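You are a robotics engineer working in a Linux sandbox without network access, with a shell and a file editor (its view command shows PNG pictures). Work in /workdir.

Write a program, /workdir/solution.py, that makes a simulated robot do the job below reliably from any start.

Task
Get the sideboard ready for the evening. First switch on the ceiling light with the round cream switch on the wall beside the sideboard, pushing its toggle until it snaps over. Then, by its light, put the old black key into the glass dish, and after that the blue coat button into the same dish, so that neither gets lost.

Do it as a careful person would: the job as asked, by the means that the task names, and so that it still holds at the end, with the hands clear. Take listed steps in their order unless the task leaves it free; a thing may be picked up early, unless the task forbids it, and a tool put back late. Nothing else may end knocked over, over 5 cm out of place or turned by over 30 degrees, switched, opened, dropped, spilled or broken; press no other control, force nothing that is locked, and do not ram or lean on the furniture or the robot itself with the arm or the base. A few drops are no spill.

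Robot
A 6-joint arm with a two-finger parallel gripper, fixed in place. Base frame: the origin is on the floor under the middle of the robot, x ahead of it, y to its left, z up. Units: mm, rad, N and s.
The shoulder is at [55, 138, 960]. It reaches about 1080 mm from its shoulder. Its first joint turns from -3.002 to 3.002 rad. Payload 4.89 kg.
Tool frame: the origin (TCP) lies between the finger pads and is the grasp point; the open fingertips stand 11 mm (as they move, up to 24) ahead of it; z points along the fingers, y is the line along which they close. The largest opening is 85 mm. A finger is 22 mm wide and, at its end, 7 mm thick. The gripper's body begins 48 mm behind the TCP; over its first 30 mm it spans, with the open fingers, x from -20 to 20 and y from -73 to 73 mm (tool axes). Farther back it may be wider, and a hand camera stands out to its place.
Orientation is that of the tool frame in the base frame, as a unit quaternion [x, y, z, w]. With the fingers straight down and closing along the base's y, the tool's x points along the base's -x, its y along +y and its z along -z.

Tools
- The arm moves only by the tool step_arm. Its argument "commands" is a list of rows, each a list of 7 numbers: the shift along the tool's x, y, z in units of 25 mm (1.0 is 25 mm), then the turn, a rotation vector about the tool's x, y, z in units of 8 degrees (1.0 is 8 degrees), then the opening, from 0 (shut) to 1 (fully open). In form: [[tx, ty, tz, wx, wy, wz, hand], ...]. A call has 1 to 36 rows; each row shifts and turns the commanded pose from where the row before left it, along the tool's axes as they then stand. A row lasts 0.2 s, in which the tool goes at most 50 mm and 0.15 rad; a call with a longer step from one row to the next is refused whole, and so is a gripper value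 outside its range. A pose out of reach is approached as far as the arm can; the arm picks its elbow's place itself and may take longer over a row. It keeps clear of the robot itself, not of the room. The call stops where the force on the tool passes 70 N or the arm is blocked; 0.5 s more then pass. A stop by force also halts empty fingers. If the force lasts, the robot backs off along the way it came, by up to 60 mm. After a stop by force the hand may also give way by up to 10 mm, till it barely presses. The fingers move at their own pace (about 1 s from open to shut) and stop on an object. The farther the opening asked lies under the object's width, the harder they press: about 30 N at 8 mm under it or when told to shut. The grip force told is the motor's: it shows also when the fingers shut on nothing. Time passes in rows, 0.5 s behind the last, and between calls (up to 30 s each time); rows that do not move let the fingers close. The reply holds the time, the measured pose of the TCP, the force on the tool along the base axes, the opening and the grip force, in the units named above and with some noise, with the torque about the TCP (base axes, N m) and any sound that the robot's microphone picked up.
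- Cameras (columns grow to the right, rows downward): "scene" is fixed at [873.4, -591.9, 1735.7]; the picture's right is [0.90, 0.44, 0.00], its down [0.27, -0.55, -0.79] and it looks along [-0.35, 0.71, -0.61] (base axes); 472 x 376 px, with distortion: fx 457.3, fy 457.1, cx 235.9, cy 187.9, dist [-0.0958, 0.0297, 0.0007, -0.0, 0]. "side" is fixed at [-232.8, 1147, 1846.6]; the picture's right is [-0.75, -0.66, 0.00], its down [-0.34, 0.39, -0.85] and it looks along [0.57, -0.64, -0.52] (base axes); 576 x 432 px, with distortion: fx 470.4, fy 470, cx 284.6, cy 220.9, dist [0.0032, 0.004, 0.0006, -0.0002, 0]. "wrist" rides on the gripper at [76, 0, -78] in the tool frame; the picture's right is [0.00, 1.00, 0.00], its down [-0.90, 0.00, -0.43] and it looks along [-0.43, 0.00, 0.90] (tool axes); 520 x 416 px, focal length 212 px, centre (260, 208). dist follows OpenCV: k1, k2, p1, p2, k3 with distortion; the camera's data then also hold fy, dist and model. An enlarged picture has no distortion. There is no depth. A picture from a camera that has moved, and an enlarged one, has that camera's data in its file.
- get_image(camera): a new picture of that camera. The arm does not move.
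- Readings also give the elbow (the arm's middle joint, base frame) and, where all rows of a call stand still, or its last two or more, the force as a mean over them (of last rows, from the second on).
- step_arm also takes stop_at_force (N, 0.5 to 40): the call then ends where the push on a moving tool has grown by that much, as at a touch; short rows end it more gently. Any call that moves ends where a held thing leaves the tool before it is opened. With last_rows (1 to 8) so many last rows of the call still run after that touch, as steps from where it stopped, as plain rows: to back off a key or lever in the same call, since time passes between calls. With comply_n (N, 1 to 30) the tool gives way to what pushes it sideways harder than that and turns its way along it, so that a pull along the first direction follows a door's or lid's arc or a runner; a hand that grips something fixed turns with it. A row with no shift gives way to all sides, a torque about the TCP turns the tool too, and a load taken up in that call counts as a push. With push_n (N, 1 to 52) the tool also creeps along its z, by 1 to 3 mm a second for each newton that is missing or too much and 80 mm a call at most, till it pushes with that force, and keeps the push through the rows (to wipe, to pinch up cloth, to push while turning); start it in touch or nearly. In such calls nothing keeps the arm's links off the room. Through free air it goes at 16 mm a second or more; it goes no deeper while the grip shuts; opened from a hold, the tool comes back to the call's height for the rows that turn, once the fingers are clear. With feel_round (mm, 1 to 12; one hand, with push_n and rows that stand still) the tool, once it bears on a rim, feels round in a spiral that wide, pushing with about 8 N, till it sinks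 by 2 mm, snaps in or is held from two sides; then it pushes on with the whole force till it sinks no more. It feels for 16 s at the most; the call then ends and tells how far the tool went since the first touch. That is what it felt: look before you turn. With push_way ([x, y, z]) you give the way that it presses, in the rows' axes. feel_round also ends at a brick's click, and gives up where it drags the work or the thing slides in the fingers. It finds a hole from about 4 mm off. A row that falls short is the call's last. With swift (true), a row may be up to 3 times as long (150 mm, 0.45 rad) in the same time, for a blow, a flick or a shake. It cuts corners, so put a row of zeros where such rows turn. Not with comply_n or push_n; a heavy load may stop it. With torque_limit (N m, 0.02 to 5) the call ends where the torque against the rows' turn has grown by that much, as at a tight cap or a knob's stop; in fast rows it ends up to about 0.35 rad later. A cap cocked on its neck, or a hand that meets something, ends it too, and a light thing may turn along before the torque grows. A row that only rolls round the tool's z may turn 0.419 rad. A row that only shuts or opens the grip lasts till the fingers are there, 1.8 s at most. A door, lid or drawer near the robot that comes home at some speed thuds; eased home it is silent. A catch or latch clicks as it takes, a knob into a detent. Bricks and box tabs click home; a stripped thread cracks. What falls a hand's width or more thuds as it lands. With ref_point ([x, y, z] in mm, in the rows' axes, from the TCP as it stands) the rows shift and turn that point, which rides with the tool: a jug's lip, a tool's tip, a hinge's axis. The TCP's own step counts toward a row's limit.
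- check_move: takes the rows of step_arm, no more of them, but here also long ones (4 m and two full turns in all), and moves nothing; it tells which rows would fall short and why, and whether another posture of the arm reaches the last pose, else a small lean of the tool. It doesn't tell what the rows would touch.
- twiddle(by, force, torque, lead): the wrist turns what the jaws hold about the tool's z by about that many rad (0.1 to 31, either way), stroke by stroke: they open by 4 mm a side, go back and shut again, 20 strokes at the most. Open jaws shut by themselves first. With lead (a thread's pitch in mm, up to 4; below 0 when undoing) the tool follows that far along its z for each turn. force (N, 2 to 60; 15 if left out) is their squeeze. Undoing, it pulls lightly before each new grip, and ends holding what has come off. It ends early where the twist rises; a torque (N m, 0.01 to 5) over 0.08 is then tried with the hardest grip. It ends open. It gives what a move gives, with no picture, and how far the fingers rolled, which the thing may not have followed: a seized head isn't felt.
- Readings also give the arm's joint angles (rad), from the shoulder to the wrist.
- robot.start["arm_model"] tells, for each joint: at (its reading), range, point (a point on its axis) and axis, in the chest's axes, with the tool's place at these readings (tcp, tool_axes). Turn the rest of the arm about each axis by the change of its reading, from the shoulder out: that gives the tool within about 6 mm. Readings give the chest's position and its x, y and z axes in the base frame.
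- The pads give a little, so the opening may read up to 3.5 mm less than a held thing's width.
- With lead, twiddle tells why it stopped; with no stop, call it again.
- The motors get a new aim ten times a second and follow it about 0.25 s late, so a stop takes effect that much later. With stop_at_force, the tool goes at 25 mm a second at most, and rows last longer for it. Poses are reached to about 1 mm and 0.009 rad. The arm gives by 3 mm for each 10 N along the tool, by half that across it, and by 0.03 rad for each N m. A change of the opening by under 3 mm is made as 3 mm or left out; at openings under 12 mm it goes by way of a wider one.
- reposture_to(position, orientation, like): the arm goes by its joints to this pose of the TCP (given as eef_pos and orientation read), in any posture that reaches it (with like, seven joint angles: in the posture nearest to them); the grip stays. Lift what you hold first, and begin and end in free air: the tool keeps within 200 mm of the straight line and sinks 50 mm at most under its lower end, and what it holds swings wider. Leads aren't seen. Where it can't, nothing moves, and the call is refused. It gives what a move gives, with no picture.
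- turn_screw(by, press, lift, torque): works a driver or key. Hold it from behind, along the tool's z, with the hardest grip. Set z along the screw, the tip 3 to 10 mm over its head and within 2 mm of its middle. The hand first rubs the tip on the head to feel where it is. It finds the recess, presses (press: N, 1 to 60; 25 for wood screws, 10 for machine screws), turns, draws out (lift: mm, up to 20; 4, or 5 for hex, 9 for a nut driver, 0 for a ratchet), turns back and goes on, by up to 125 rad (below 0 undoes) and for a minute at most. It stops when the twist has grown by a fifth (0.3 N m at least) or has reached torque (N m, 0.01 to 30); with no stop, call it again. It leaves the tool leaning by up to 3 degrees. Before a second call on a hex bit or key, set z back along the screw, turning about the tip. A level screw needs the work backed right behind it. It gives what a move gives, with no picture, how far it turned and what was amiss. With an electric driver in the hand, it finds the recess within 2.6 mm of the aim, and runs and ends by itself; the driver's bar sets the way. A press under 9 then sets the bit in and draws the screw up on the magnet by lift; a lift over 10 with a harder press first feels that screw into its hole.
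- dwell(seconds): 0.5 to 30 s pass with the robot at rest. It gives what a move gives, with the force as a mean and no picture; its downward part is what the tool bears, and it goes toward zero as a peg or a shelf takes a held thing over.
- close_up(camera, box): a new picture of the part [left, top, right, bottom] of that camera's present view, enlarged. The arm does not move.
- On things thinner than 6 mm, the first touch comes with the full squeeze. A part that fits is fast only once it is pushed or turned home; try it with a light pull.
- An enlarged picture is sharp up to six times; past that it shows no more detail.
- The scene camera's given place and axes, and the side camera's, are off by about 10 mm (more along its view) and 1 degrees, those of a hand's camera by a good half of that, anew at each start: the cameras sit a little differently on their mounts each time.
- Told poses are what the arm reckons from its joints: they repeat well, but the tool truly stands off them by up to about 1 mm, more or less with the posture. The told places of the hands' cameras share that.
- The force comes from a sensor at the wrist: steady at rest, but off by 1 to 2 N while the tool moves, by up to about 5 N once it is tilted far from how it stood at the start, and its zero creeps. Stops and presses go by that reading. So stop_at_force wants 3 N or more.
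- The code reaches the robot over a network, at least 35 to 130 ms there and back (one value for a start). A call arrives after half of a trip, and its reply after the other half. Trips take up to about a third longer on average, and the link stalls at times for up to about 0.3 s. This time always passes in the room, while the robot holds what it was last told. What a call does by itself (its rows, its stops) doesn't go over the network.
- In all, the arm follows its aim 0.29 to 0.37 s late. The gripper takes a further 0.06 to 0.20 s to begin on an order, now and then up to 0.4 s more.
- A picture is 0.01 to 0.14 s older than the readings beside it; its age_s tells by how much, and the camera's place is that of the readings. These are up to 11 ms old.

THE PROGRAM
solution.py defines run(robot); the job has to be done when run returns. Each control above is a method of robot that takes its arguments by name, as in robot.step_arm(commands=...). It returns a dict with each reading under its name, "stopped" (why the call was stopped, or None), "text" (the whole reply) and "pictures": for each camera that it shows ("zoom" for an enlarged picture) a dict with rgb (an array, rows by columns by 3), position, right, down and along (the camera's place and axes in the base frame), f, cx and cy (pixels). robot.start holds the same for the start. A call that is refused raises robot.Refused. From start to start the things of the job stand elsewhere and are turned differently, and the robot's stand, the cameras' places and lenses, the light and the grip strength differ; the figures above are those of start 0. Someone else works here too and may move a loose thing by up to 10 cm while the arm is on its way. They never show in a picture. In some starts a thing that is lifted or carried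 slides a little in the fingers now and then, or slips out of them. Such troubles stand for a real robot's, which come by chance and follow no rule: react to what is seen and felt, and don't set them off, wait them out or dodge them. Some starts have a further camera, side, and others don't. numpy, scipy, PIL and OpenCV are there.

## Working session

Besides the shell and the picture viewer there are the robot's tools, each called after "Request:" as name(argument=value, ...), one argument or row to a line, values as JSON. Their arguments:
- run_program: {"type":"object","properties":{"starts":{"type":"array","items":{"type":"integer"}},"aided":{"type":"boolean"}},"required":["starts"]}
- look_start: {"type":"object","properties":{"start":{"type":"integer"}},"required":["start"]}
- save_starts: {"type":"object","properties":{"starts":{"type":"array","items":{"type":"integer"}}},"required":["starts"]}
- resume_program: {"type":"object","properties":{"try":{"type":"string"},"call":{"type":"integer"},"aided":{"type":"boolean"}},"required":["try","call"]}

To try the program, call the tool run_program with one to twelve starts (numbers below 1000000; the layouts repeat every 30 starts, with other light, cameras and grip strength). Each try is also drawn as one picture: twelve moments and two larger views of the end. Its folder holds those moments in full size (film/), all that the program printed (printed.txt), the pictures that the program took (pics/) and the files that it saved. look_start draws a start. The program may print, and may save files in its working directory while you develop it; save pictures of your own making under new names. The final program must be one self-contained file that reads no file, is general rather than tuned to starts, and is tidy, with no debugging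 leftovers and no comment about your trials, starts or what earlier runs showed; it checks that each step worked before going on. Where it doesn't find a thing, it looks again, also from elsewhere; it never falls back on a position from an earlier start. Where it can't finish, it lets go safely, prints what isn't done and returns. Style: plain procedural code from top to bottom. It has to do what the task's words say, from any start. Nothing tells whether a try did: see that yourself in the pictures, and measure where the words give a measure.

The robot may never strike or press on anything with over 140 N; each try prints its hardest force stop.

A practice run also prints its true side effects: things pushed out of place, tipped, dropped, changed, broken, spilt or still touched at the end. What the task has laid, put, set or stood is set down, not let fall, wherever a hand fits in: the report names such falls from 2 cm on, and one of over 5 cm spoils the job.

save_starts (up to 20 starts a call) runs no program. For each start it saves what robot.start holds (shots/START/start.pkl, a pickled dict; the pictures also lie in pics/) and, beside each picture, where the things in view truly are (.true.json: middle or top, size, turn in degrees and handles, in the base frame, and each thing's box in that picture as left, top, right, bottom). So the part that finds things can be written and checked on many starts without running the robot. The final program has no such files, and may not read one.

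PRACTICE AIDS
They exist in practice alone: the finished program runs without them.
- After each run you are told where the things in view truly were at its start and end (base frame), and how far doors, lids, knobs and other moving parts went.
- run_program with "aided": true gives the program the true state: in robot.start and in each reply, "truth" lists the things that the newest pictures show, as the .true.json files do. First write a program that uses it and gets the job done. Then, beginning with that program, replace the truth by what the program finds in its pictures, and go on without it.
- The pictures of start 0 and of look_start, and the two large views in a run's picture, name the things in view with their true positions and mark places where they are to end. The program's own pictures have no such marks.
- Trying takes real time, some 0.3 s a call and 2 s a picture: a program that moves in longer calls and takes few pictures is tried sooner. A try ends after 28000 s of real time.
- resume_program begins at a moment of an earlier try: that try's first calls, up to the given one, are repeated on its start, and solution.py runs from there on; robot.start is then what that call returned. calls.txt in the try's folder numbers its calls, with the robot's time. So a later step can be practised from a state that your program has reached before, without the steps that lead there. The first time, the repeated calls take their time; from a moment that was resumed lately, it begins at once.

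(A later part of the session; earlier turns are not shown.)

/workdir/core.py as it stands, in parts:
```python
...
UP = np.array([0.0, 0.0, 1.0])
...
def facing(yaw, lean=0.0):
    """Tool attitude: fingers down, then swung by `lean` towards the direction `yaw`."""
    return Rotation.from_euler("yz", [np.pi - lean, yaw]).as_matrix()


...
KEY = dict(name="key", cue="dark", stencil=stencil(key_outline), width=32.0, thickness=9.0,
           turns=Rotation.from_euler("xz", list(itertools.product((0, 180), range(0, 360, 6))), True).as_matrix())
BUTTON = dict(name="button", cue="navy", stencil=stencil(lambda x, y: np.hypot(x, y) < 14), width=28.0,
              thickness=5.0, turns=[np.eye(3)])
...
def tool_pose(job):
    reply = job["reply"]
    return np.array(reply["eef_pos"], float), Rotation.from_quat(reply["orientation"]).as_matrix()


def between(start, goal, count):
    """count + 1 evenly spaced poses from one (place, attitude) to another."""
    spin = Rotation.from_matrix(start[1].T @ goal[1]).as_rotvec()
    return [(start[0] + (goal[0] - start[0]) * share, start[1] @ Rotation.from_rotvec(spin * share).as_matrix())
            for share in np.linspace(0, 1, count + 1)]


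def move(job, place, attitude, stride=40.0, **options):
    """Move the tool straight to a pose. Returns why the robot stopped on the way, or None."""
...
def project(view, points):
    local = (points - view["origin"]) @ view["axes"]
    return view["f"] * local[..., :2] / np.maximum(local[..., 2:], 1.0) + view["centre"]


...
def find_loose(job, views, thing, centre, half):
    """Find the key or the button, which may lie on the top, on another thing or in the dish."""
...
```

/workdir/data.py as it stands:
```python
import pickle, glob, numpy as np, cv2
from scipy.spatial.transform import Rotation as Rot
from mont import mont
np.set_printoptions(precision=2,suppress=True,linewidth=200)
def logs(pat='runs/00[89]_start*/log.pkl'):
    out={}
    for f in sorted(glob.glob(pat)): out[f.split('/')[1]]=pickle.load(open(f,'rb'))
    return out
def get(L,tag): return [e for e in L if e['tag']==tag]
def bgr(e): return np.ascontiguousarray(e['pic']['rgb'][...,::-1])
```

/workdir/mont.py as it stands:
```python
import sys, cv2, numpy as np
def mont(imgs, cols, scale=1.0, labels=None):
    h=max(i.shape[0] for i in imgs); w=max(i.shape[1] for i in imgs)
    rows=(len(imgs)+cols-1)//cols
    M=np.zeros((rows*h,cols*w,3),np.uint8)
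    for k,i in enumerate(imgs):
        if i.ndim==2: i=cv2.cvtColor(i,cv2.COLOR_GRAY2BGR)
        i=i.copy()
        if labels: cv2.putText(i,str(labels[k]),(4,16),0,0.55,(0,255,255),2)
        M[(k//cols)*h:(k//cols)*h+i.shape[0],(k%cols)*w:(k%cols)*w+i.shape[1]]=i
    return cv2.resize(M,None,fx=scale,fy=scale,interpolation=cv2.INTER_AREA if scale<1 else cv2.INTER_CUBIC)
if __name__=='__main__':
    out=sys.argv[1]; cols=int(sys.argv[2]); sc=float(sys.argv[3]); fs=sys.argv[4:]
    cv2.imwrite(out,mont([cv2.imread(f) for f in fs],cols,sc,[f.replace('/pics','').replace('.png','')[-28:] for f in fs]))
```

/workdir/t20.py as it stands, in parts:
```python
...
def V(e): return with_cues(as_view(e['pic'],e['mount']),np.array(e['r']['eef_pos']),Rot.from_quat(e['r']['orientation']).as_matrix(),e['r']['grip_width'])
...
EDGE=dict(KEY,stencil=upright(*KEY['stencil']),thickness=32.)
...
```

Request:
run_program(
  starts=[115,116,119,110],
)

```text
start 115: the program ran to its end; ended at 154 s after 109 calls; force stops 0; side effects: none; picture: runs/024_start115/film.png
truly, at the start (base frame, mm): kitchen light switch middle [834.0, -100.0, 1257.0], turned to 0.0 degrees (shut 0.0, open 48.0); old key middle [464.0, 846.0, 854.0], turned 72.0 degrees; glass dish middle [632.0, 420.0, 870.0], turned -90.0 degrees; coat button middle [556.0, 231.0, 852.0], turned -105.0 degrees
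truly, at the end (base frame, mm): kitchen light switch middle [834.0, -100.0, 1243.0], turned to 48.0 degrees (shut 0.0, open 48.0); old key middle [632.0, 421.0, 877.0], turned 40.0 degrees; glass dish middle [633.0, 420.0, 870.0], turned -90.0 degrees; coat button middle [647.0, 399.0, 857.0], turned -175.0 degrees; book middle [667.0, 580.0, 858.0], turned -20.0 degrees; Graines drawer middle [770.0, 255.0, 1341.0], slid to 0.0 (shut 0.0, open 107.0); enamel jug middle [650.0, 850.0, 920.0], turned 180.0 degrees
truly, parts that move: kitchen light switch turns from 0 (shut) to 48 (open) degrees: 0 at the start, 0 to 48 on the way, 48 at the end; Graines drawer slides from 0 (shut) to 107 (open) mm: 0 at the start, 0 to 0 on the way, 0 at the end
Done: the light is on, and the key and the button lie in the dish.

start 116: the program ran to its end; ended at 215 s after 147 calls; force stops 0; side effects: none; picture: runs/024_start116/film.png
truly, at the start (base frame, mm): kitchen light switch middle [834.0, -100.0, 1257.0], turned to 0.0 degrees (shut 0.0, open 48.0); old key middle [445.0, 872.0, 854.0], turned -170.0 degrees; glass dish middle [580.0, 415.0, 870.0], turned 85.0 degrees; coat button middle [636.0, 258.0, 852.0], turned -130.0 degrees; Graines drawer middle [770.0, 255.0, 1341.0], slid to 0.0 (shut 0.0, open 107.0)
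truly, at the end (base frame, mm): kitchen light switch middle [834.0, -100.0, 1243.0], turned to 48.0 degrees (shut 0.0, open 48.0); old key middle [580.0, 415.0, 877.0], turned -173.0 degrees; glass dish middle [580.0, 416.0, 870.0], turned 85.0 degrees; coat button middle [575.0, 442.0, 857.0], turned -62.0 degrees; book middle [605.0, 622.0, 858.0], turned -20.0 degrees; right sideboard drawer middle [579.0, 332.0, 721.0], slid to 0.0 (shut 0.0, open 274.0); left sideboard drawer middle [579.0, 708.0, 721.0], slid to 0.0 (shut 0.0, open 274.0); Timbres drawer middle [770.0, 555.0, 1341.0], slid to 0.0 (shut 0.0, open 107.0); Bouchons drawer middle [770.0, 405.0, 1341.0], slid to 0.0 (shut 0.0, open 107.0); enamel jug middle [650.0, 850.0, 920.0], turned 180.0 degrees; Boutons drawer middle [770.0, 705.0, 1341.0], slid to 0.0 (shut 0.0, open 107.0); Graines drawer middle [770.0, 255.0, 1341.0], slid to 0.0 (shut 0.0, open 107.0)
truly, parts that move: kitchen light switch turns from 0 (shut) to 48 (open) degrees: 0 at the start, 0 to 48 on the way, 48 at the end; Graines drawer slides from 0 (shut) to 107 (open) mm: 0 at the start, 0 to 0 on the way, 0 at the end; Bouchons drawer slides from 0 (shut) to 107 (open) mm: 0 at the start, 0 to 0 on the way, 0 at the end; right sideboard drawer slides from 0 (shut) to 274 (open) mm: 0 at the start, 0 to 0 on the way, 0 at the end; Timbres drawer slides from 0 (shut) to 107 (open) mm: 0 at the start, 0 to 0 on the way, 0 at the end; Boutons drawer slides from 0 (shut) to 107 (open) mm: 0 at the start, 0 to 0 on the way, 0 at the end; left sideboard drawer slides from 0 (shut) to 274 (open) mm: 0 at the start, 0 to 0 on the way, 0 at the end
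Trying again: the key is no longer where it was.
Done: the light is on, and the key and the button lie in the dish.

start 119: the program ran to its end; ended at 151 s after 117 calls; force stops 0; side effects: none; picture: runs/024_start119/film.png
truly, at the start (base frame, mm): kitchen light switch middle [784.0, -100.0, 1257.0], turned to 0.0 degrees (shut 0.0, open 48.0); old key middle [382.0, 793.0, 854.0], turned -151.0 degrees; glass dish middle [520.0, 392.0, 870.0], turned -90.0 degrees; coat button middle [502.0, 263.0, 852.0], turned 101.0 degrees
truly, at the end (base frame, mm): kitchen light switch middle [784.0, -100.0, 1243.0], turned to 48.0 degrees (shut 0.0, open 48.0); old key middle [519.0, 394.0, 877.0], turned -158.0 degrees; glass dish middle [519.0, 394.0, 870.0], turned -90.0 degrees; coat button middle [508.0, 416.0, 857.0], turned 179.0 degrees; book middle [555.0, 552.0, 858.0], turned -20.0 degrees; right sideboard drawer middle [528.0, 332.0, 721.0], slid to 0.0 (shut 0.0, open 274.0); left sideboard drawer middle [528.0, 708.0, 721.0], slid to 0.0 (shut 0.0, open 274.0); Bouchons drawer middle [720.0, 405.0, 1341.0], slid to 0.0 (shut 0.0, open 107.0); Timbres drawer middle [720.0, 555.0, 1341.0], slid to 0.0 (shut 0.0, open 107.0); enamel jug middle [600.0, 850.0, 920.0], turned -180.0 degrees; Graines drawer middle [720.0, 255.0, 1341.0], slid to 0.0 (shut 0.0, open 107.0)
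truly, parts that move: kitchen light switch turns from 0 (shut) to 48 (open) degrees: 0 at the start, 0 to 48 on the way, 48 at the end; Graines drawer slides from 0 (shut) to 107 (open) mm: 0 at the start, 0 to 0 on the way, 0 at the end; Bouchons drawer slides from 0 (shut) to 107 (open) mm: 0 at the start, 0 to 0 on the way, 0 at the end; right sideboard drawer slides from 0 (shut) to 274 (open) mm: 0 at the start, 0 to 0 on the way, 0 at the end; Timbres drawer slides from 0 (shut) to 107 (open) mm: 0 at the start, 0 to 0 on the way, 0 at the end; Boutons drawer slides from 0 (shut) to 107 (open) mm: 0 at the start, 0 to 0 on the way, 0 at the end; left sideboard drawer slides from 0 (shut) to 274 (open) mm: 0 at the start, 0 to 0 on the way, 0 at the end
Done: the light is on, and the key and the button lie in the dish.

start 110: the program ran to its end; ended at 146 s after 113 calls; force stops 0; side effects: none; picture: runs/024_start110/film.png
truly, at the start (base frame, mm): kitchen light switch middle [834.0, -200.0, 1257.0], turned to 0.0 degrees (shut 0.0, open 48.0); old key middle [414.0, 628.0, 854.0], turned -83.0 degrees; glass dish middle [591.0, 263.0, 870.0], turned -119.0 degrees; coat button middle [632.0, 124.0, 852.0], turned -53.0 degrees
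truly, at the end (base frame, mm): kitchen light switch middle [834.0, -200.0, 1243.0], turned to 48.0 degrees (shut 0.0, open 48.0); old key middle [611.0, 246.0, 877.0], turned -148.0 degrees; glass dish middle [611.0, 245.0, 870.0], turned -122.0 degrees; coat button middle [629.0, 227.0, 857.0], turned -124.0 degrees; book middle [634.0, 480.0, 858.0], turned -20.0 degrees; right sideboard drawer middle [579.0, 232.0, 721.0], slid to 0.0 (shut 0.0, open 274.0); Bouchons drawer middle [770.0, 305.0, 1341.0], slid to 0.0 (shut 0.0, open 107.0); Graines drawer middle [770.0, 155.0, 1341.0], slid to 0.0 (shut 0.0, open 107.0); Timbres drawer middle [770.0, 455.0, 1341.0], slid to 0.0 (shut 0.0, open 107.0)
truly, parts that move: kitchen light switch turns from 0 (shut) to 48 (open) degrees: 0 at the start, 0 to 48 on the way, 48 at the end; Graines drawer slides from 0 (shut) to 107 (open) mm: 0 at the start, 0 to 0 on the way, 0 at the end; Bouchons drawer slides from 0 (shut) to 107 (open) mm: 0 at the start, 0 to 0 on the way, 0 at the end; right sideboard drawer slides from 0 (shut) to 274 (open) mm: 0 at the start, 0 to 0 on the way, 0 at the end; Timbres drawer slides from 0 (shut) to 107 (open) mm: 0 at the start, 0 to 0 on the way, 0 at the end; Boutons drawer slides from 0 (shut) to 107 (open) mm: 0 at the start, 0 to 0 on the way, 0 at the end; left sideboard drawer slides from 0 (shut) to 274 (open) mm: 0 at the start, 0 to 0 on the way, 0 at the end
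Done: the light is on, and the key and the button lie in the dish.
```

View /workdir/runs/024_start110/film.png

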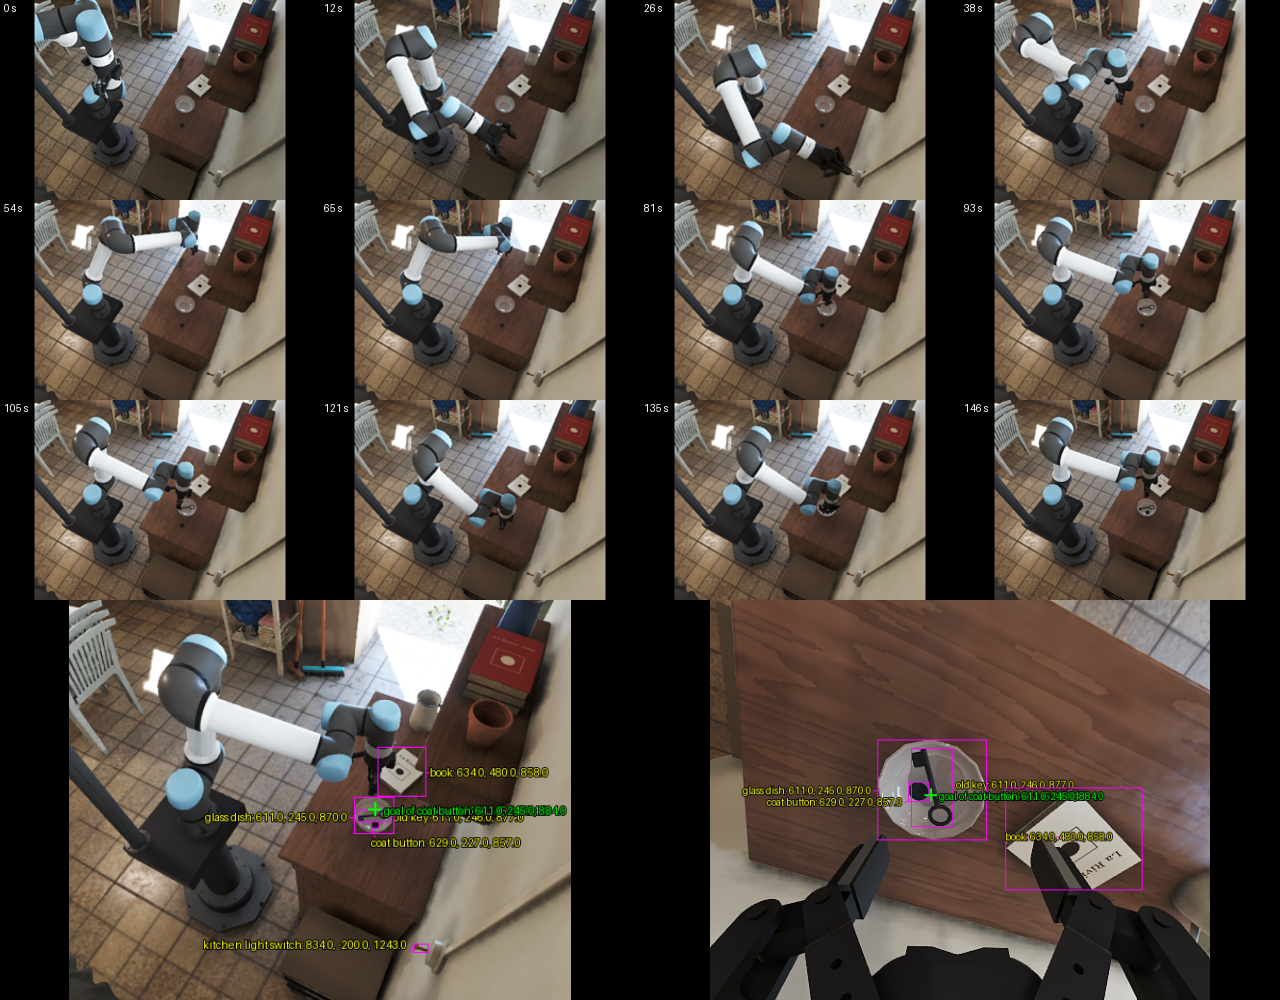

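```bash
cd /workdir && ls runs/024_start110 runs/024_start110/pics | head -70 | tr '\n' ' '; sed -n 52,90p runs/024_start110/calls.txt | cut -c1-160
```

```text
runs/024_start110: calls.txt film film.png pics printed.txt solution.py  runs/024_start110/pics: 000_scene.json 000_scene.png 000_side.json 000_side.png 000_wrist.json 000_wrist.png 004_wrist.json 004_wrist.png 005_zoom.json 005_zoom.png 009_wrist.json 009_wrist.png 010_zoom.json 010_zoom.png 013_wrist.json 013_wrist.png 014_zoom.json 014_zoom.png 018_wrist.json 018_wrist.png 019_zoom.json 019_zoom.png 022_wrist.json 022_wrist.png 023_zoom.json 023_zoom.png 024_zoom.json 024_zoom.png 036_wrist.json 036_wrist.png 037_zoom.json 037_zoom.png 042_wrist.json 042_wrist.png 045_wrist.json 045_wrist.png 049_wrist.json 049_wrist.png 052_wrist.json 052_wrist.png 056_wrist.json 056_wrist.png 059_wrist.json 059_wrist.png 067_wrist.json 067_wrist.png 077_wrist.json 077_wrist.png 081_wrist.json 081_wrist.png 093_wrist.json 093_wrist.png 097_wrist.json 097_wrist.png 100_wrist.json 100_wrist.png 104_wrist.json 104_wrist.png 111_wrist.json 111_wrist.png 120_wrist.json 52 59.8 s step_arm
53 61.5 s step_arm
54 65.2 s step_arm
55 67.8 s step_arm
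56 68.9 s dwell
57 68.9 s get_image
58 70.5 s step_arm
59 72.7 s step_arm
60 74.6 s step_arm
61 76.1 s step_arm
62 80.2 s step_arm
63 81.2 s dwell
64 81.3 s get_image
65 82.2 s step_arm
66 83.3 s step_arm
67 84.4 s dwell
68 84.4 s get_image
69 85.3 s step_arm
70 87.5 s step_arm
71 89.0 s step_arm
72 90.1 s dwell
73 91.2 s step_arm
74 92.7 s step_arm
75 94.6 s step_arm
76 95.7 s step_arm
77 96.7 s dwell
78 96.8 s get_image
79 98.1 s step_arm
80 99.2 s dwell
81 99.2 s get_image
82 102.1 s step_arm
83 103.2 s dwell
84 103.2 s get_image
85 104.5 s step_arm
86 105.6 s dwell
87 105.7 s get_image
88 107.7 s step_arm
89 108.8 s step_arm
90 113.3 s step_arm
```

```bash
cd /workdir && ls runs/024_start110/pics/*.png | tr '\n' ' ' | sed 's#runs/024_start110/pics/##g'; python mont.py v/a.png 3 0.8 runs/024_start110/pics/0{67,77,81}_wrist.png; for n in 077 081; do cat runs/024_start110/pics/${n}_wrist.json | tr -d ' \n'| cut -c1-200; echo; done
```

```text
000_scene.png 000_side.png 000_wrist.png 004_wrist.png 005_zoom.png 009_wrist.png 010_zoom.png 013_wrist.png 014_zoom.png 018_wrist.png 019_zoom.png 022_wrist.png 023_zoom.png 024_zoom.png 036_wrist.png 037_zoom.png 042_wrist.png 045_wrist.png 049_wrist.png 052_wrist.png 056_wrist.png 059_wrist.png 067_wrist.png 077_wrist.png 081_wrist.png 093_wrist.png 097_wrist.png 100_wrist.png 104_wrist.png 111_wrist.png 120_wrist.png 132_wrist.png 135_wrist.png {"position":[534.5,209.4,1000.3],"right":[-0.7031,0.7111,-0.0049],"down":[0.6396,0.6354,0.4328],"along":[0.3109,0.3012,-0.9014],"f":212.1,"cx":260.0,"cy":208.0,"age_s":0.13}

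{"position":[545.2,203.4,996.6],"right":[-0.5507,0.8347,0.0015],"down":[0.7458,0.4913,0.45],"along":[0.3749,0.249,-0.893],"f":212.1,"cx":260.0,"cy":208.0,"age_s":0.129}
```

View /workdir/v/a.png

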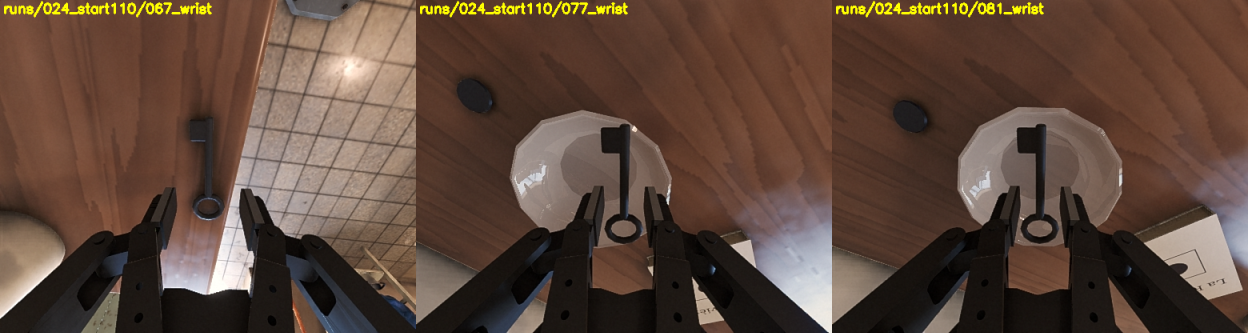

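```bash
cd /workdir && cat core.py > solution.py && cat >> solution.py <<'E'

def run(robot):
    job=dict(robot=robot,reply=robot.start,opening=0.0,mount=np.zeros(6),top=None)
    def T():
        for t in robot.get_image(camera='scene')['truth']:
            if t['name']=='glass dish': print(job['reply']['eef_pos'],t['centre'],t['yaw'])
    T(); p,a=tool_pose(job)
    p=p+[0,0,50]; move(job,p,a); T()
    for q,b in between((p,a),(np.array([591,263,p[2]]),a),4)[1:]:
        move(job,q,b); T()
E
```

```text
(no output)
```

Request:
resume_program(
  try="024_start110",
  call=61,
  aided=true,
)

```text
start 110: the program ran to its end; ended at 83 s after 11 calls; force stops 0; side effects: door key is still touched; picture: runs/025_start110/film.png
truly, at the start (base frame, mm): kitchen light switch middle [834.0, -200.0, 1257.0], turned to 0.0 degrees (shut 0.0, open 48.0); old key middle [414.0, 628.0, 854.0], turned -83.0 degrees; glass dish middle [591.0, 263.0, 870.0], turned -119.0 degrees; coat button middle [632.0, 124.0, 852.0], turned -53.0 degrees
truly, at the end (base frame, mm): kitchen light switch middle [834.0, -200.0, 1243.0], turned to 48.0 degrees (shut 0.0, open 48.0); old key middle [591.0, 262.0, 943.0], turned -83.0 degrees; glass dish middle [591.0, 263.0, 870.0], turned -119.0 degrees; coat button middle [632.0, 124.0, 852.0], turned -53.0 degrees; book middle [634.0, 480.0, 858.0], turned -20.0 degrees; right sideboard drawer middle [579.0, 232.0, 721.0], slid to 0.0 (shut 0.0, open 274.0); Bouchons drawer middle [770.0, 305.0, 1341.0], slid to 0.0 (shut 0.0, open 107.0); left sideboard drawer middle [578.0, 608.0, 721.0], slid to 0.0 (shut 0.0, open 274.0); Graines drawer middle [770.0, 155.0, 1341.0], slid to 0.0 (shut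 0.0, open 107.0)
truly, parts that move: kitchen light switch turns from 0 (shut) to 48 (open) degrees: 0 at the start, 0 to 48 on the way, 48 at the end; Graines drawer slides from 0 (shut) to 107 (open) mm: 0 at the start, 0 to 0 on the way, 0 at the end; Bouchons drawer slides from 0 (shut) to 107 (open) mm: 0 at the start, 0 to 0 on the way, 0 at the end; right sideboard drawer slides from 0 (shut) to 274 (open) mm: 0 at the start, 0 to 0 on the way, 0 at the end; Timbres drawer slides from 0 (shut) to 107 (open) mm: 0 at the start, 0 to 0 on the way, 0 at the end; Boutons drawer slides from 0 (shut) to 107 (open) mm: 0 at the start, 0 to 0 on the way, 0 at the end; left sideboard drawer slides from 0 (shut) to 274 (open) mm: 0 at the start, 0 to 0 on the way, 0 at the end
[414.6, 628.3, 918.1] [591.0, 263.0, 870.0] -119.0
[414.8, 628.4, 968.6] [591.0, 263.0, 870.0] -119.0
[457.9, 537.2, 967.5] [591.0, 263.0, 870.0] -119.0
[502.8, 445.5, 968.9] [591.0, 263.0, 870.0] -119.0
[546.5, 353.8, 967.9] [591.0, 263.0, 870.0] -119.0
[591.3, 262.7, 968.2] [591.0, 263.0, 870.0] -119.0
```

```bash
cd /workdir && cat core.py > solution.py && cat >> solution.py <<'E'

def run(robot):
    job=dict(robot=robot,reply=robot.start,opening=0.0,mount=np.zeros(6),top=None)
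    def T():
        d={t['name']:t for t in robot.get_image(camera='scene')['truth']}
        print(job['reply']['eef_pos'],job['reply']['contact_force'],*[(d[n]['centre'],d[n]['yaw'],d[n]['tilt']) for n in ('glass dish','old key') if n in d])
    T(); p,a=tool_pose(job)
    b=facing(np.arctan2(0.3012,0.3109)+np.pi)
    for q,b in between((p,a),(np.array([591,263,p[2]]),b),8)[4:]:
        move(job,q,b,stride=25); T()
E
```

```text
(no output)
```

Request:
resume_program(
  try="024_start110",
  call=61,
  aided=true,
)

```text
start 110: the program ran to its end; ended at 83 s after 11 calls; force stops 0; side effects: none; picture: runs/026_start110/film.png
truly, at the start (base frame, mm): kitchen light switch middle [834.0, -200.0, 1257.0], turned to 0.0 degrees (shut 0.0, open 48.0); old key middle [414.0, 628.0, 854.0], turned -83.0 degrees; glass dish middle [591.0, 263.0, 870.0], turned -119.0 degrees; coat button middle [632.0, 124.0, 852.0], turned -53.0 degrees
truly, at the end (base frame, mm): kitchen light switch middle [834.0, -200.0, 1243.0], turned to 48.0 degrees (shut 0.0, open 48.0); old key middle [463.0, 529.0, 854.0], turned -49.0 degrees; glass dish middle [591.0, 263.0, 870.0], turned -119.0 degrees; coat button middle [632.0, 124.0, 852.0], turned -53.0 degrees; book middle [634.0, 480.0, 858.0], turned -20.0 degrees; right sideboard drawer middle [579.0, 232.0, 721.0], slid to 0.0 (shut 0.0, open 274.0); left sideboard drawer middle [578.0, 608.0, 721.0], slid to 0.0 (shut 0.0, open 274.0); enamel jug middle [650.0, 750.0, 920.0], turned -180.0 degrees
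truly, parts that move: kitchen light switch turns from 0 (shut) to 48 (open) degrees: 0 at the start, 0 to 48 on the way, 48 at the end; left sideboard drawer slides from 0 (shut) to 274 (open) mm: 0 at the start, 0 to 0 on the way, 0 at the end; right sideboard drawer slides from 0 (shut) to 274 (open) mm: 0 at the start, 0 to 0 on the way, 0 at the end
[414.6, 628.3, 918.1] [0.4, 0.6, -0.8] ([591.0, 263.0, 870.0], -119.0, 0) ([415.0, 627.0, 899.0], -83.0, 0)
[483.9, 483.2, 917.9] [-0.3, 0.3, -0.1] ([591.0, 263.0, 870.0], -119.0, 0) ([463.0, 529.0, 854.0], -49.0, 0)
[524.9, 399.8, 918.0] [-0.7, 0.7, 0.3] ([591.0, 263.0, 870.0], -119.0, 0) ([463.0, 529.0, 854.0], -49.0, 0)
[546.5, 354.7, 918.2] [-0.8, 0.9, 0.5] ([591.0, 263.0, 870.0], -119.0, 0) ([463.0, 529.0, 854.0], -49.0, 0)
[553.5, 340.6, 918.0] [-0.6, 0.6, 0.3] ([591.0, 263.0, 870.0], -119.0, 0) ([463.0, 529.0, 854.0], -49.0, 0)
[553.6, 340.2, 918.0] [-0.3, 0.9, 0.6] ([591.0, 263.0, 870.0], -119.0, 0) ([463.0, 529.0, 854.0], -49.0, 0)
```

```bash
cd /workdir && sed -i 's/0.3109)+np.pi)/0.3109))/; s/,b),8)\[4:\]/,b),12)[8:]/' solution.py
```

```text
(no output)
```

Request:
resume_program(
  try="024_start110",
  call=61,
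  aided=true,
)

```text
start 110: the program ran to its end; ended at 84 s after 11 calls; force stops 0; side effects: door key is still touched; picture: runs/027_start110/film.png
truly, at the start (base frame, mm): kitchen light switch middle [834.0, -200.0, 1257.0], turned to 0.0 degrees (shut 0.0, open 48.0); old key middle [414.0, 628.0, 854.0], turned -83.0 degrees; glass dish middle [591.0, 263.0, 870.0], turned -119.0 degrees; coat button middle [632.0, 124.0, 852.0], turned -53.0 degrees
truly, at the end (base frame, mm): kitchen light switch middle [834.0, -200.0, 1243.0], turned to 48.0 degrees (shut 0.0, open 48.0); old key middle [590.0, 262.0, 899.0], turned -136.0 degrees; glass dish middle [591.0, 263.0, 870.0], turned -119.0 degrees; coat button middle [632.0, 124.0, 852.0], turned -53.0 degrees; right sideboard drawer middle [579.0, 232.0, 721.0], slid to 0.0 (shut 0.0, open 274.0); book middle [634.0, 480.0, 858.0], turned -20.0 degrees; left sideboard drawer middle [578.0, 608.0, 721.0], slid to 0.0 (shut 0.0, open 274.0)
truly, parts that move: kitchen light switch turns from 0 (shut) to 48 (open) degrees: 0 at the start, 0 to 48 on the way, 48 at the end; left sideboard drawer slides from 0 (shut) to 274 (open) mm: 0 at the start, 0 to 0 on the way, 0 at the end; right sideboard drawer slides from 0 (shut) to 274 (open) mm: 0 at the start, 0 to 0 on the way, 0 at the end
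[414.6, 628.3, 918.1] [0.4, 0.6, -0.8] ([591.0, 263.0, 870.0], -119.0, 0) ([415.0, 627.0, 899.0], -83.0, 0)
[532.0, 385.1, 918.8] [-0.4, 0.3, -0.1] ([591.0, 263.0, 870.0], -119.0, 0) ([531.0, 384.0, 899.0], -118.0, 0)
[547.1, 354.1, 917.8] [-0.4, 0.7, -0.1] ([591.0, 263.0, 870.0], -119.0, 0) ([546.0, 353.0, 899.0], -123.0, 0)
[561.1, 324.3, 917.8] [-0.8, 1.1, -0.3] ([591.0, 263.0, 870.0], -119.0, 0) ([560.0, 323.0, 899.0], -127.0, 0)
[576.3, 293.1, 918.4] [-0.6, 0.2, -0.9] ([591.0, 263.0, 870.0], -119.0, 0) ([575.0, 292.0, 899.0], -132.0, 0)
[591.0, 262.7, 918.1] [-0.5, 1.0, 0.0] ([591.0, 263.0, 870.0], -119.0, 0) ([590.0, 262.0, 899.0], -136.0, 0)
```

```bash
cd /workdir && nproc && cat > t21.py <<'E'
from data import *
import core, sys
from core import *
from t20 import V, EDGE
from multiprocessing import Pool
cv2.setNumThreads(1)
core.GOOD_MATCH=-1
def blank(v,t,r):
    c=np.array(t['centre'],float); L=np.array([np.cos(np.radians(t['yaw'])),np.sin(np.radians(t['yaw'])),0]); W=np.cross(UP,L)
    pts=np.array([c+a*L*r[0]+b*W*r[1]+h*UP*r[2] for a in(-1,1) for b in(-1,1) for h in (-1,1)])
    m=np.zeros(v['dark'].shape,np.uint8); cv2.fillConvexPoly(m,cv2.convexHull(project(v,pts).round().astype(np.int32)),1)
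    return dict(v,dark=np.where(m,0,v['dark']).astype(np.float32),navy=np.where(m,0,v['navy']).astype(np.float32))
def one(f):
    L=pickle.load(open(f,'rb')); idx=[i for i,e in enumerate(L) if 'obstacles' in e]
    if not idx: return ''
    i=idx[0]; piv=np.array(L[5]['truth']['kitchen light switch']['pivot']); vs=[V(e) for e in L[i-3:i+1]]; T=L[i]['truth']; job=dict(top=847.5)
    c=piv[:2]+[-240,625]; half=np.array([210,410])
    out=[f.split('/')[1]]
    ks=[blank(v,T['old key'],(60,22,18)) for v in vs]; bs=[blank(v,T['coat button'],(18,18,6)) for v in vs]
    for th,w in ((KEY,ks),(EDGE,ks),(BUTTON,bs)):
        r=find_loose(job,w,th,c,half); out+=['%.2f'%r['score'],str((r['place']-[*piv[:2],850]).round().astype(int))]
    return ' '.join(out)
if __name__=='__main__':
    with Pool(4) as p:
        for o in p.imap(one,sorted(glob.glob('runs/01[345]_start*/log.pkl'))): print(o)
E
timeout 560 python t21.py
```

```text
2
013_start0 0.22 [-211  707   16] 0.23 [-283  347   15] 0.32 [-379  854    0]
013_start3 0.22 [-290  353    2] 0.38 [ -91 1010   75] 0.20 [-427  946    1]
013_start4 0.22 [-278  353    2] 0.28 [-274  337   35] 0.23 [-315  896    1]
013_start5 0.22 [-294  357    2] 0.17 [ -68 1019   43] 0.41 [-385  856    2]
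013_start6 0.22 [-324  327   16] 0.30 [-302  339   33] 0.34 [-369  868    0]
013_start7 0.22 [-302  395    6] 0.30 [-285  379   33] 0.46 [-384  918    2]
013_start8 0.23 [-309  373    2] 0.23 [-241  339   20] 0.31 [-358  792    1]
013_start9 0.22 [-244  652   16] 0.27 [-245  344   30] 0.30 [-338  816    0]
014_start10 0.22 [-354  332    7] 0.30 [-328  343   37] 0.21 [-319  875    3]
014_start11 0.22 [-355  396    2] 0.26 [-340  374   34] 0.49 [-444  965    1]
014_start12 0.22 [-235  421    8] 0.24 [-223  394   26] 0.36 [-399  889    5]
014_start13 0.22 [-295  342    6] 0.29 [-276  365   32] 0.50 [-390  926    3]
014_start14 0.22 [-237  704    5] 0.28 [-252  355   28] 0.23 [-433  841    0]
014_start15 0.23 [-248  373   29] 0.29 [-241  381   32] 0.49 [-387  927    3]
014_start16 0.23 [-244  349    2] 0.27 [-244  320   35] 0.43 [-391  910    0]
014_start17 0.22 [-221  703    6] 0.23 [-239  331   17] 0.37 [-429  831    0]
014_start18 0.22 [-248  358    2] 0.22 [-178  335   21] 0.49 [-390  973    2]
014_start19 0.22 [-287  374    2] 0.23 [-226  338   22] 0.44 [-404  916    2]
015_start20 0.22 [-185  650   16] 0.23 [-245  335   14] 0.37 [-427  791    1]
015_start21 0.22 [-338  373    3] 0.23 [-258  360   14] 0.46 [-354  881    0]
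015_start22 0.22 [-265  350    2] 0.29 [-251  338   30] 0.35 [-413  898    0]
015_start23 0.22 [-282  613    7] 0.29 [-279  386   33] 0.49 [-379  913    0]
015_start24 0.22 [-295  353   12] 0.29 [-275  367   32] 0.42 [-374  972    2]

015_start26 0.22 [-179  346   15] 0.23 [-181  363   23] 0.46 [-443  964    0]
015_start27 0.22 [-321  349    2] 0.30 [-306  335   34] 0.42 [-447  885    0]
015_start28 0.22 [-363  336    4] 0.23 [-286  317   18] 0.42 [-445  869    0]
015_start29 0.22 [-339  369    4] 0.33 [ -97 1007   83] 0.31 [-450  873    1]
```

```bash
cd /workdir && cat > t22.py <<'E'
from t21 import *
def one(f):
    L=pickle.load(open(f,'rb')); out=[f.split('/')[1][4:]]
    idx=[i for i,e in enumerate(L) if e['tag'].endswith('inspect')][1::2]
    job=dict(top=847.5)
    for i in idx:
        T=L[i]['truth']; vs=[V(e) for e in L[i-1:i+1]]; d=np.array(T['glass dish']['centre']); k=np.array(T['old key']['centre']); b=np.array(T['coat button']['centre'])
        mid=(np.array(L[i]['r']['eef_pos'])+L[i-1]['r']['eef_pos'])/2
        if np.linalg.norm((k-d)[:2])<30 and abs(mid[1]-d[1])<50:
            bs=[blank(v,T['coat button'],(15,15,3)) for v in vs]
            r=find_loose(job,bs,BUTTON,d[:2],(100,100)); out.append('FP %.2f'%r['score'])
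            if np.linalg.norm((b-d)[:2])<50:
                r=find_loose(job,vs,BUTTON,d[:2],(100,100)); r2=find_loose(job,vs,KEY,d[:2],(100,100)); out.append('IN %.2f e%d key %.2f'%(r['score'],np.linalg.norm(r['place']-b),r2['score']))
        elif np.linalg.norm((b-mid)[:2])<90:
            r=find_loose(job,vs,BUTTON,b[:2],(100,100)); out.append('T %.2f'%r['score'])
    return ' | '.join(out)
if __name__=='__main__':
    with Pool(2) as p:
        for o in p.imap(one,sorted(glob.glob('runs/01[345]_start*/log.pkl'))): print(o[:170])
E
timeout 560 python t22.py
```

```text
start0 | FP 0.20 | T 0.81 | FP 0.25 | IN 0.86 e3 key 0.76
start3 | FP 0.17 | T 0.80 | FP 0.15 | IN 0.85 e5 key 0.81
start4 | FP 0.13 | T 0.79 | FP 0.11 | IN 0.85 e3 key 0.83
start5 | FP 0.42 | T 0.86 | FP 0.38 | IN 0.79 e4 key 0.80
start6 | FP 0.26 | T 0.81 | FP 0.27 | IN 0.88 e4 key 0.81
start7 | FP 0.40 | T 0.83 | FP 0.40 | IN 0.86 e5 key 0.77
start8 | FP 0.31 | T 0.81 | FP 0.24 | IN 0.82 e4 key 0.78
start9 | FP 0.31 | T 0.85 | FP 0.37 | IN 0.84 e4 key 0.80
start10 | FP 0.15 | T 0.79 | FP 0.13 | IN 0.81 e5 key 0.76
start11 | FP 0.26 | T 0.80 | FP 0.25 | IN 0.84 e3 key 0.81
start12 | FP 0.12 | T 0.79 | FP 0.14 | IN 0.82 e3 key 0.83
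start13 | FP 0.46 | T 0.87 | FP 0.47 | IN 0.83 e3 key 0.82
start14 | FP 0.09 | T 0.74 | FP 0.11 | IN 0.77 e5 key 0.78
start15 | FP 0.30 | T 0.82 | FP 0.33 | IN 0.89 e2 key 0.79
start16 | FP 0.25 | T 0.78 | FP 0.21 | IN 0.81 e5 key 0.78
start17 | FP 0.19 | T 0.76 | FP 0.14 | IN 0.83 e4 key 0.74
start18 | FP 0.35 | T 0.80 | FP 0.32 | IN 0.76 e4 key 0.67
start19 | FP 0.28 | T 0.83 | FP 0.27 | IN 0.77 e2 key 0.75
start20 | FP 0.26 | T 0.77
start21
start22 | FP 0.05 | T 0.79 | FP 0.04 | IN 0.80 e7 key 0.68
start23
start24 | FP 0.25 | T 0.81 | T 0.82 | T 0.81 | T 0.81 | T 0.81 | T 0.79 | T 0.79 | T 0.80
start25
start26 | FP 0.18 | T 0.76 | T 0.75 | T 0.75 | T 0.74 | T 0.74 | FP 0.14 | IN 0.82 e5 key 0.78
start27
start28
start29 | FP 0.26 | T 0.76 | T 0.77 | T 0.77 | FP 0.29 | IN 0.82 e7 key 0.68
```

```bash
cd /workdir && ls runs | tail -5 && diff core.py core_v2.py && echo same && cp core.py solution.py && grep -n "^def \|^KEY\|^BUTTON\|^DISH" core.py | tr '\n' ' ' | cut -c1-2500
```

```text
024_start116
024_start119
025_start110
026_start110
027_start110
same
17:DISH_RADIUS, DISH_HEIGHT = 65.0, 41.0 25:def facing(yaw, lean=0.0): 30:def bearing(place): 34:def wrapped(angle, half=np.pi): 38:def stretch(place, attitude): 48:def within_reach(place, attitude): 58:def fingertip(opening): 63:def hand_parts(opening): 75:def hand_points(opening): 81:def plane(centre, half, height, pitch): 89:def stencil(covers): 99:def key_outline(x, y): 106:KEY = dict(name="key", cue="dark", stencil=stencil(key_outline), width=32.0, thickness=9.0, 108:BUTTON = dict(name="button", cue="navy", stencil=stencil(lambda x, y: np.hypot(x, y) < 14), width=28.0, 110:DISH = dict(name="dish", cue="pale", stencil=stencil(lambda x, y: np.hypot(x, y) < DISH_RADIUS), turns=[np.eye(3)]) 115:def tool_pose(job): 120:def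 between(start, goal, count): 127:def move(job, place, attitude, stride=40.0, **options): 141:def go(job, place, attitude, **options): 148:def feel(job, shift, force): 154:def set_opening(job, opening): 160:def holds(job, thing): 164:def aloft(job, place): 169:def rise(job): 179:def remount(view, mount): 185:def as_view(picture, mount): 193:def project(view, points): 198:def disc(radius): 202:def with_cues(view, place, attitude, opening): 221:def look(job): 228:def enlarge(job, pixel, half): 238:def brass_spots(view): 248:def toggle_in(view, largest): 267:def sight_toggle(job, place, ball=None): 279:def ball_errors(sightings, ball, mount): 285:def triangulate(sightings): 294:def fingertip_edges(view): 309:def calibrate(job, sightings, ball): 328:def find_switch(job, height): 347:def switch_on(job): 381:def sample(views, cue, points): 387:def blend(layers): 393:def refine(views, thing, place, axes): 414:def find(views, thing, centre, half, heights): 432:def find_loose(job, views, thing, centre, half): 441:def map_obstacles(job, views): 462:def ground(job, points): 471:def survey(job, round_number): 490:def inspect(job, thing, place, round_number): 508:def in_dish(job, found): 515:def plan_grip(job, thing, found, opening): 542:def pick_up(job, thing, found): 567:def plan_laying(job, thing, grip): 583:def carry(job, thing, grip, place, attitude): 598:def lay_down(job, thing, grip): 624:def let_go(job, thing): 634:def put_in_dish(job, thing): 658:def run(robot): 
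```

```bash
cd /workdir && grep -h ^GRIP runs/01[345]_start*/log.txt | sed 's/.*z \[//; s/\] swivel/ /' | awk '{a=($1<0?-$1:$1); b=($2<0?-$2:$2); if(b>3.5||a>14) print a,b,$3}' | sort -k2 -n | tail -14 | tr '\n' ';'; echo; cat > t23.py <<'E'
from data import *
for f in sorted(glob.glob('runs/01[345]_start*/log.pkl')):
    L=pickle.load(open(f,'rb')); out=[]
    for e in L:
        if e['tag'].endswith('lay_down') and e['r']['grip_width']>20:
            n='old key' if e['r']['grip_width']>28.5 else 'coat button'; t=e['truth'][n]
            A=Rot.from_quat(e['r']['orientation']).as_matrix(); o=A.T@(np.array(t['centre'])-e['r']['eef_pos'])
            out.append('%s %s t%d'%(n[0],o.round().astype(int)[[0,2]],t['tilt']))
    print(f.split('/')[1][9:],*out,end=' || ')
E
python t23.py
```

```text
-0. 4. -49;10 4 -18;12 4 -17;12. 4 -17;12. 4 -17;12. 4 -17;12. 4 -17;12. 4 -17;12. 4 -17;12. 4 -17;12. 4 -18;6 4 -18;8 4 -18;8 4 -21;
0 o [ 1 19] t0 c [ 1 21] t0 || 3 o [ 0 23] t0 c [ 1 21] t0 || 4 o [-2 19] t0 c [ 0 21] t0 || 5 o [ 0 23] t0 c [ 2 21] t1 || 6 o [ 0 20] t1 c [ 1 22] t0 || 7 o [ 0 18] t1 c [ 1 21] t0 || 8 o [ 0 19] t1 c [ 0 21] t0 || 9 o [ 1 19] t0 || 10 o [ 0 20] t1 c [ 0 22] t1 || 11 o [-8 24] t2 c [ 1 22] t0 || 12 o [ 1 20] t1 c [ 1 22] t0 || 13 o [ 1 20] t1 c [ 0 21] t0 || 14 o [ 0 21] t1 c [-2 21] t1 || 15 o [ 1 20] t1 c [ 0 22] t0 || 16 o [-9 23] t1 c [ 2 20] t0 || 17 o [ 2 19] t1 c [ 2 22] t0 || 18 o [-2 20] t2 c [-1 21] t0 || 19 o [-1 20] t1 c [ 2 22] t0 || 20 o [ 1 19] t0 || 21 || 22 || 23 || 24 o [ 1 20] t1 || 25 || 26 o [ 0 21] t0 c [-1 21] t179 || 27 || 28 || 29 o [ 1 19] t0 c [ 4 12] t156 || 
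```

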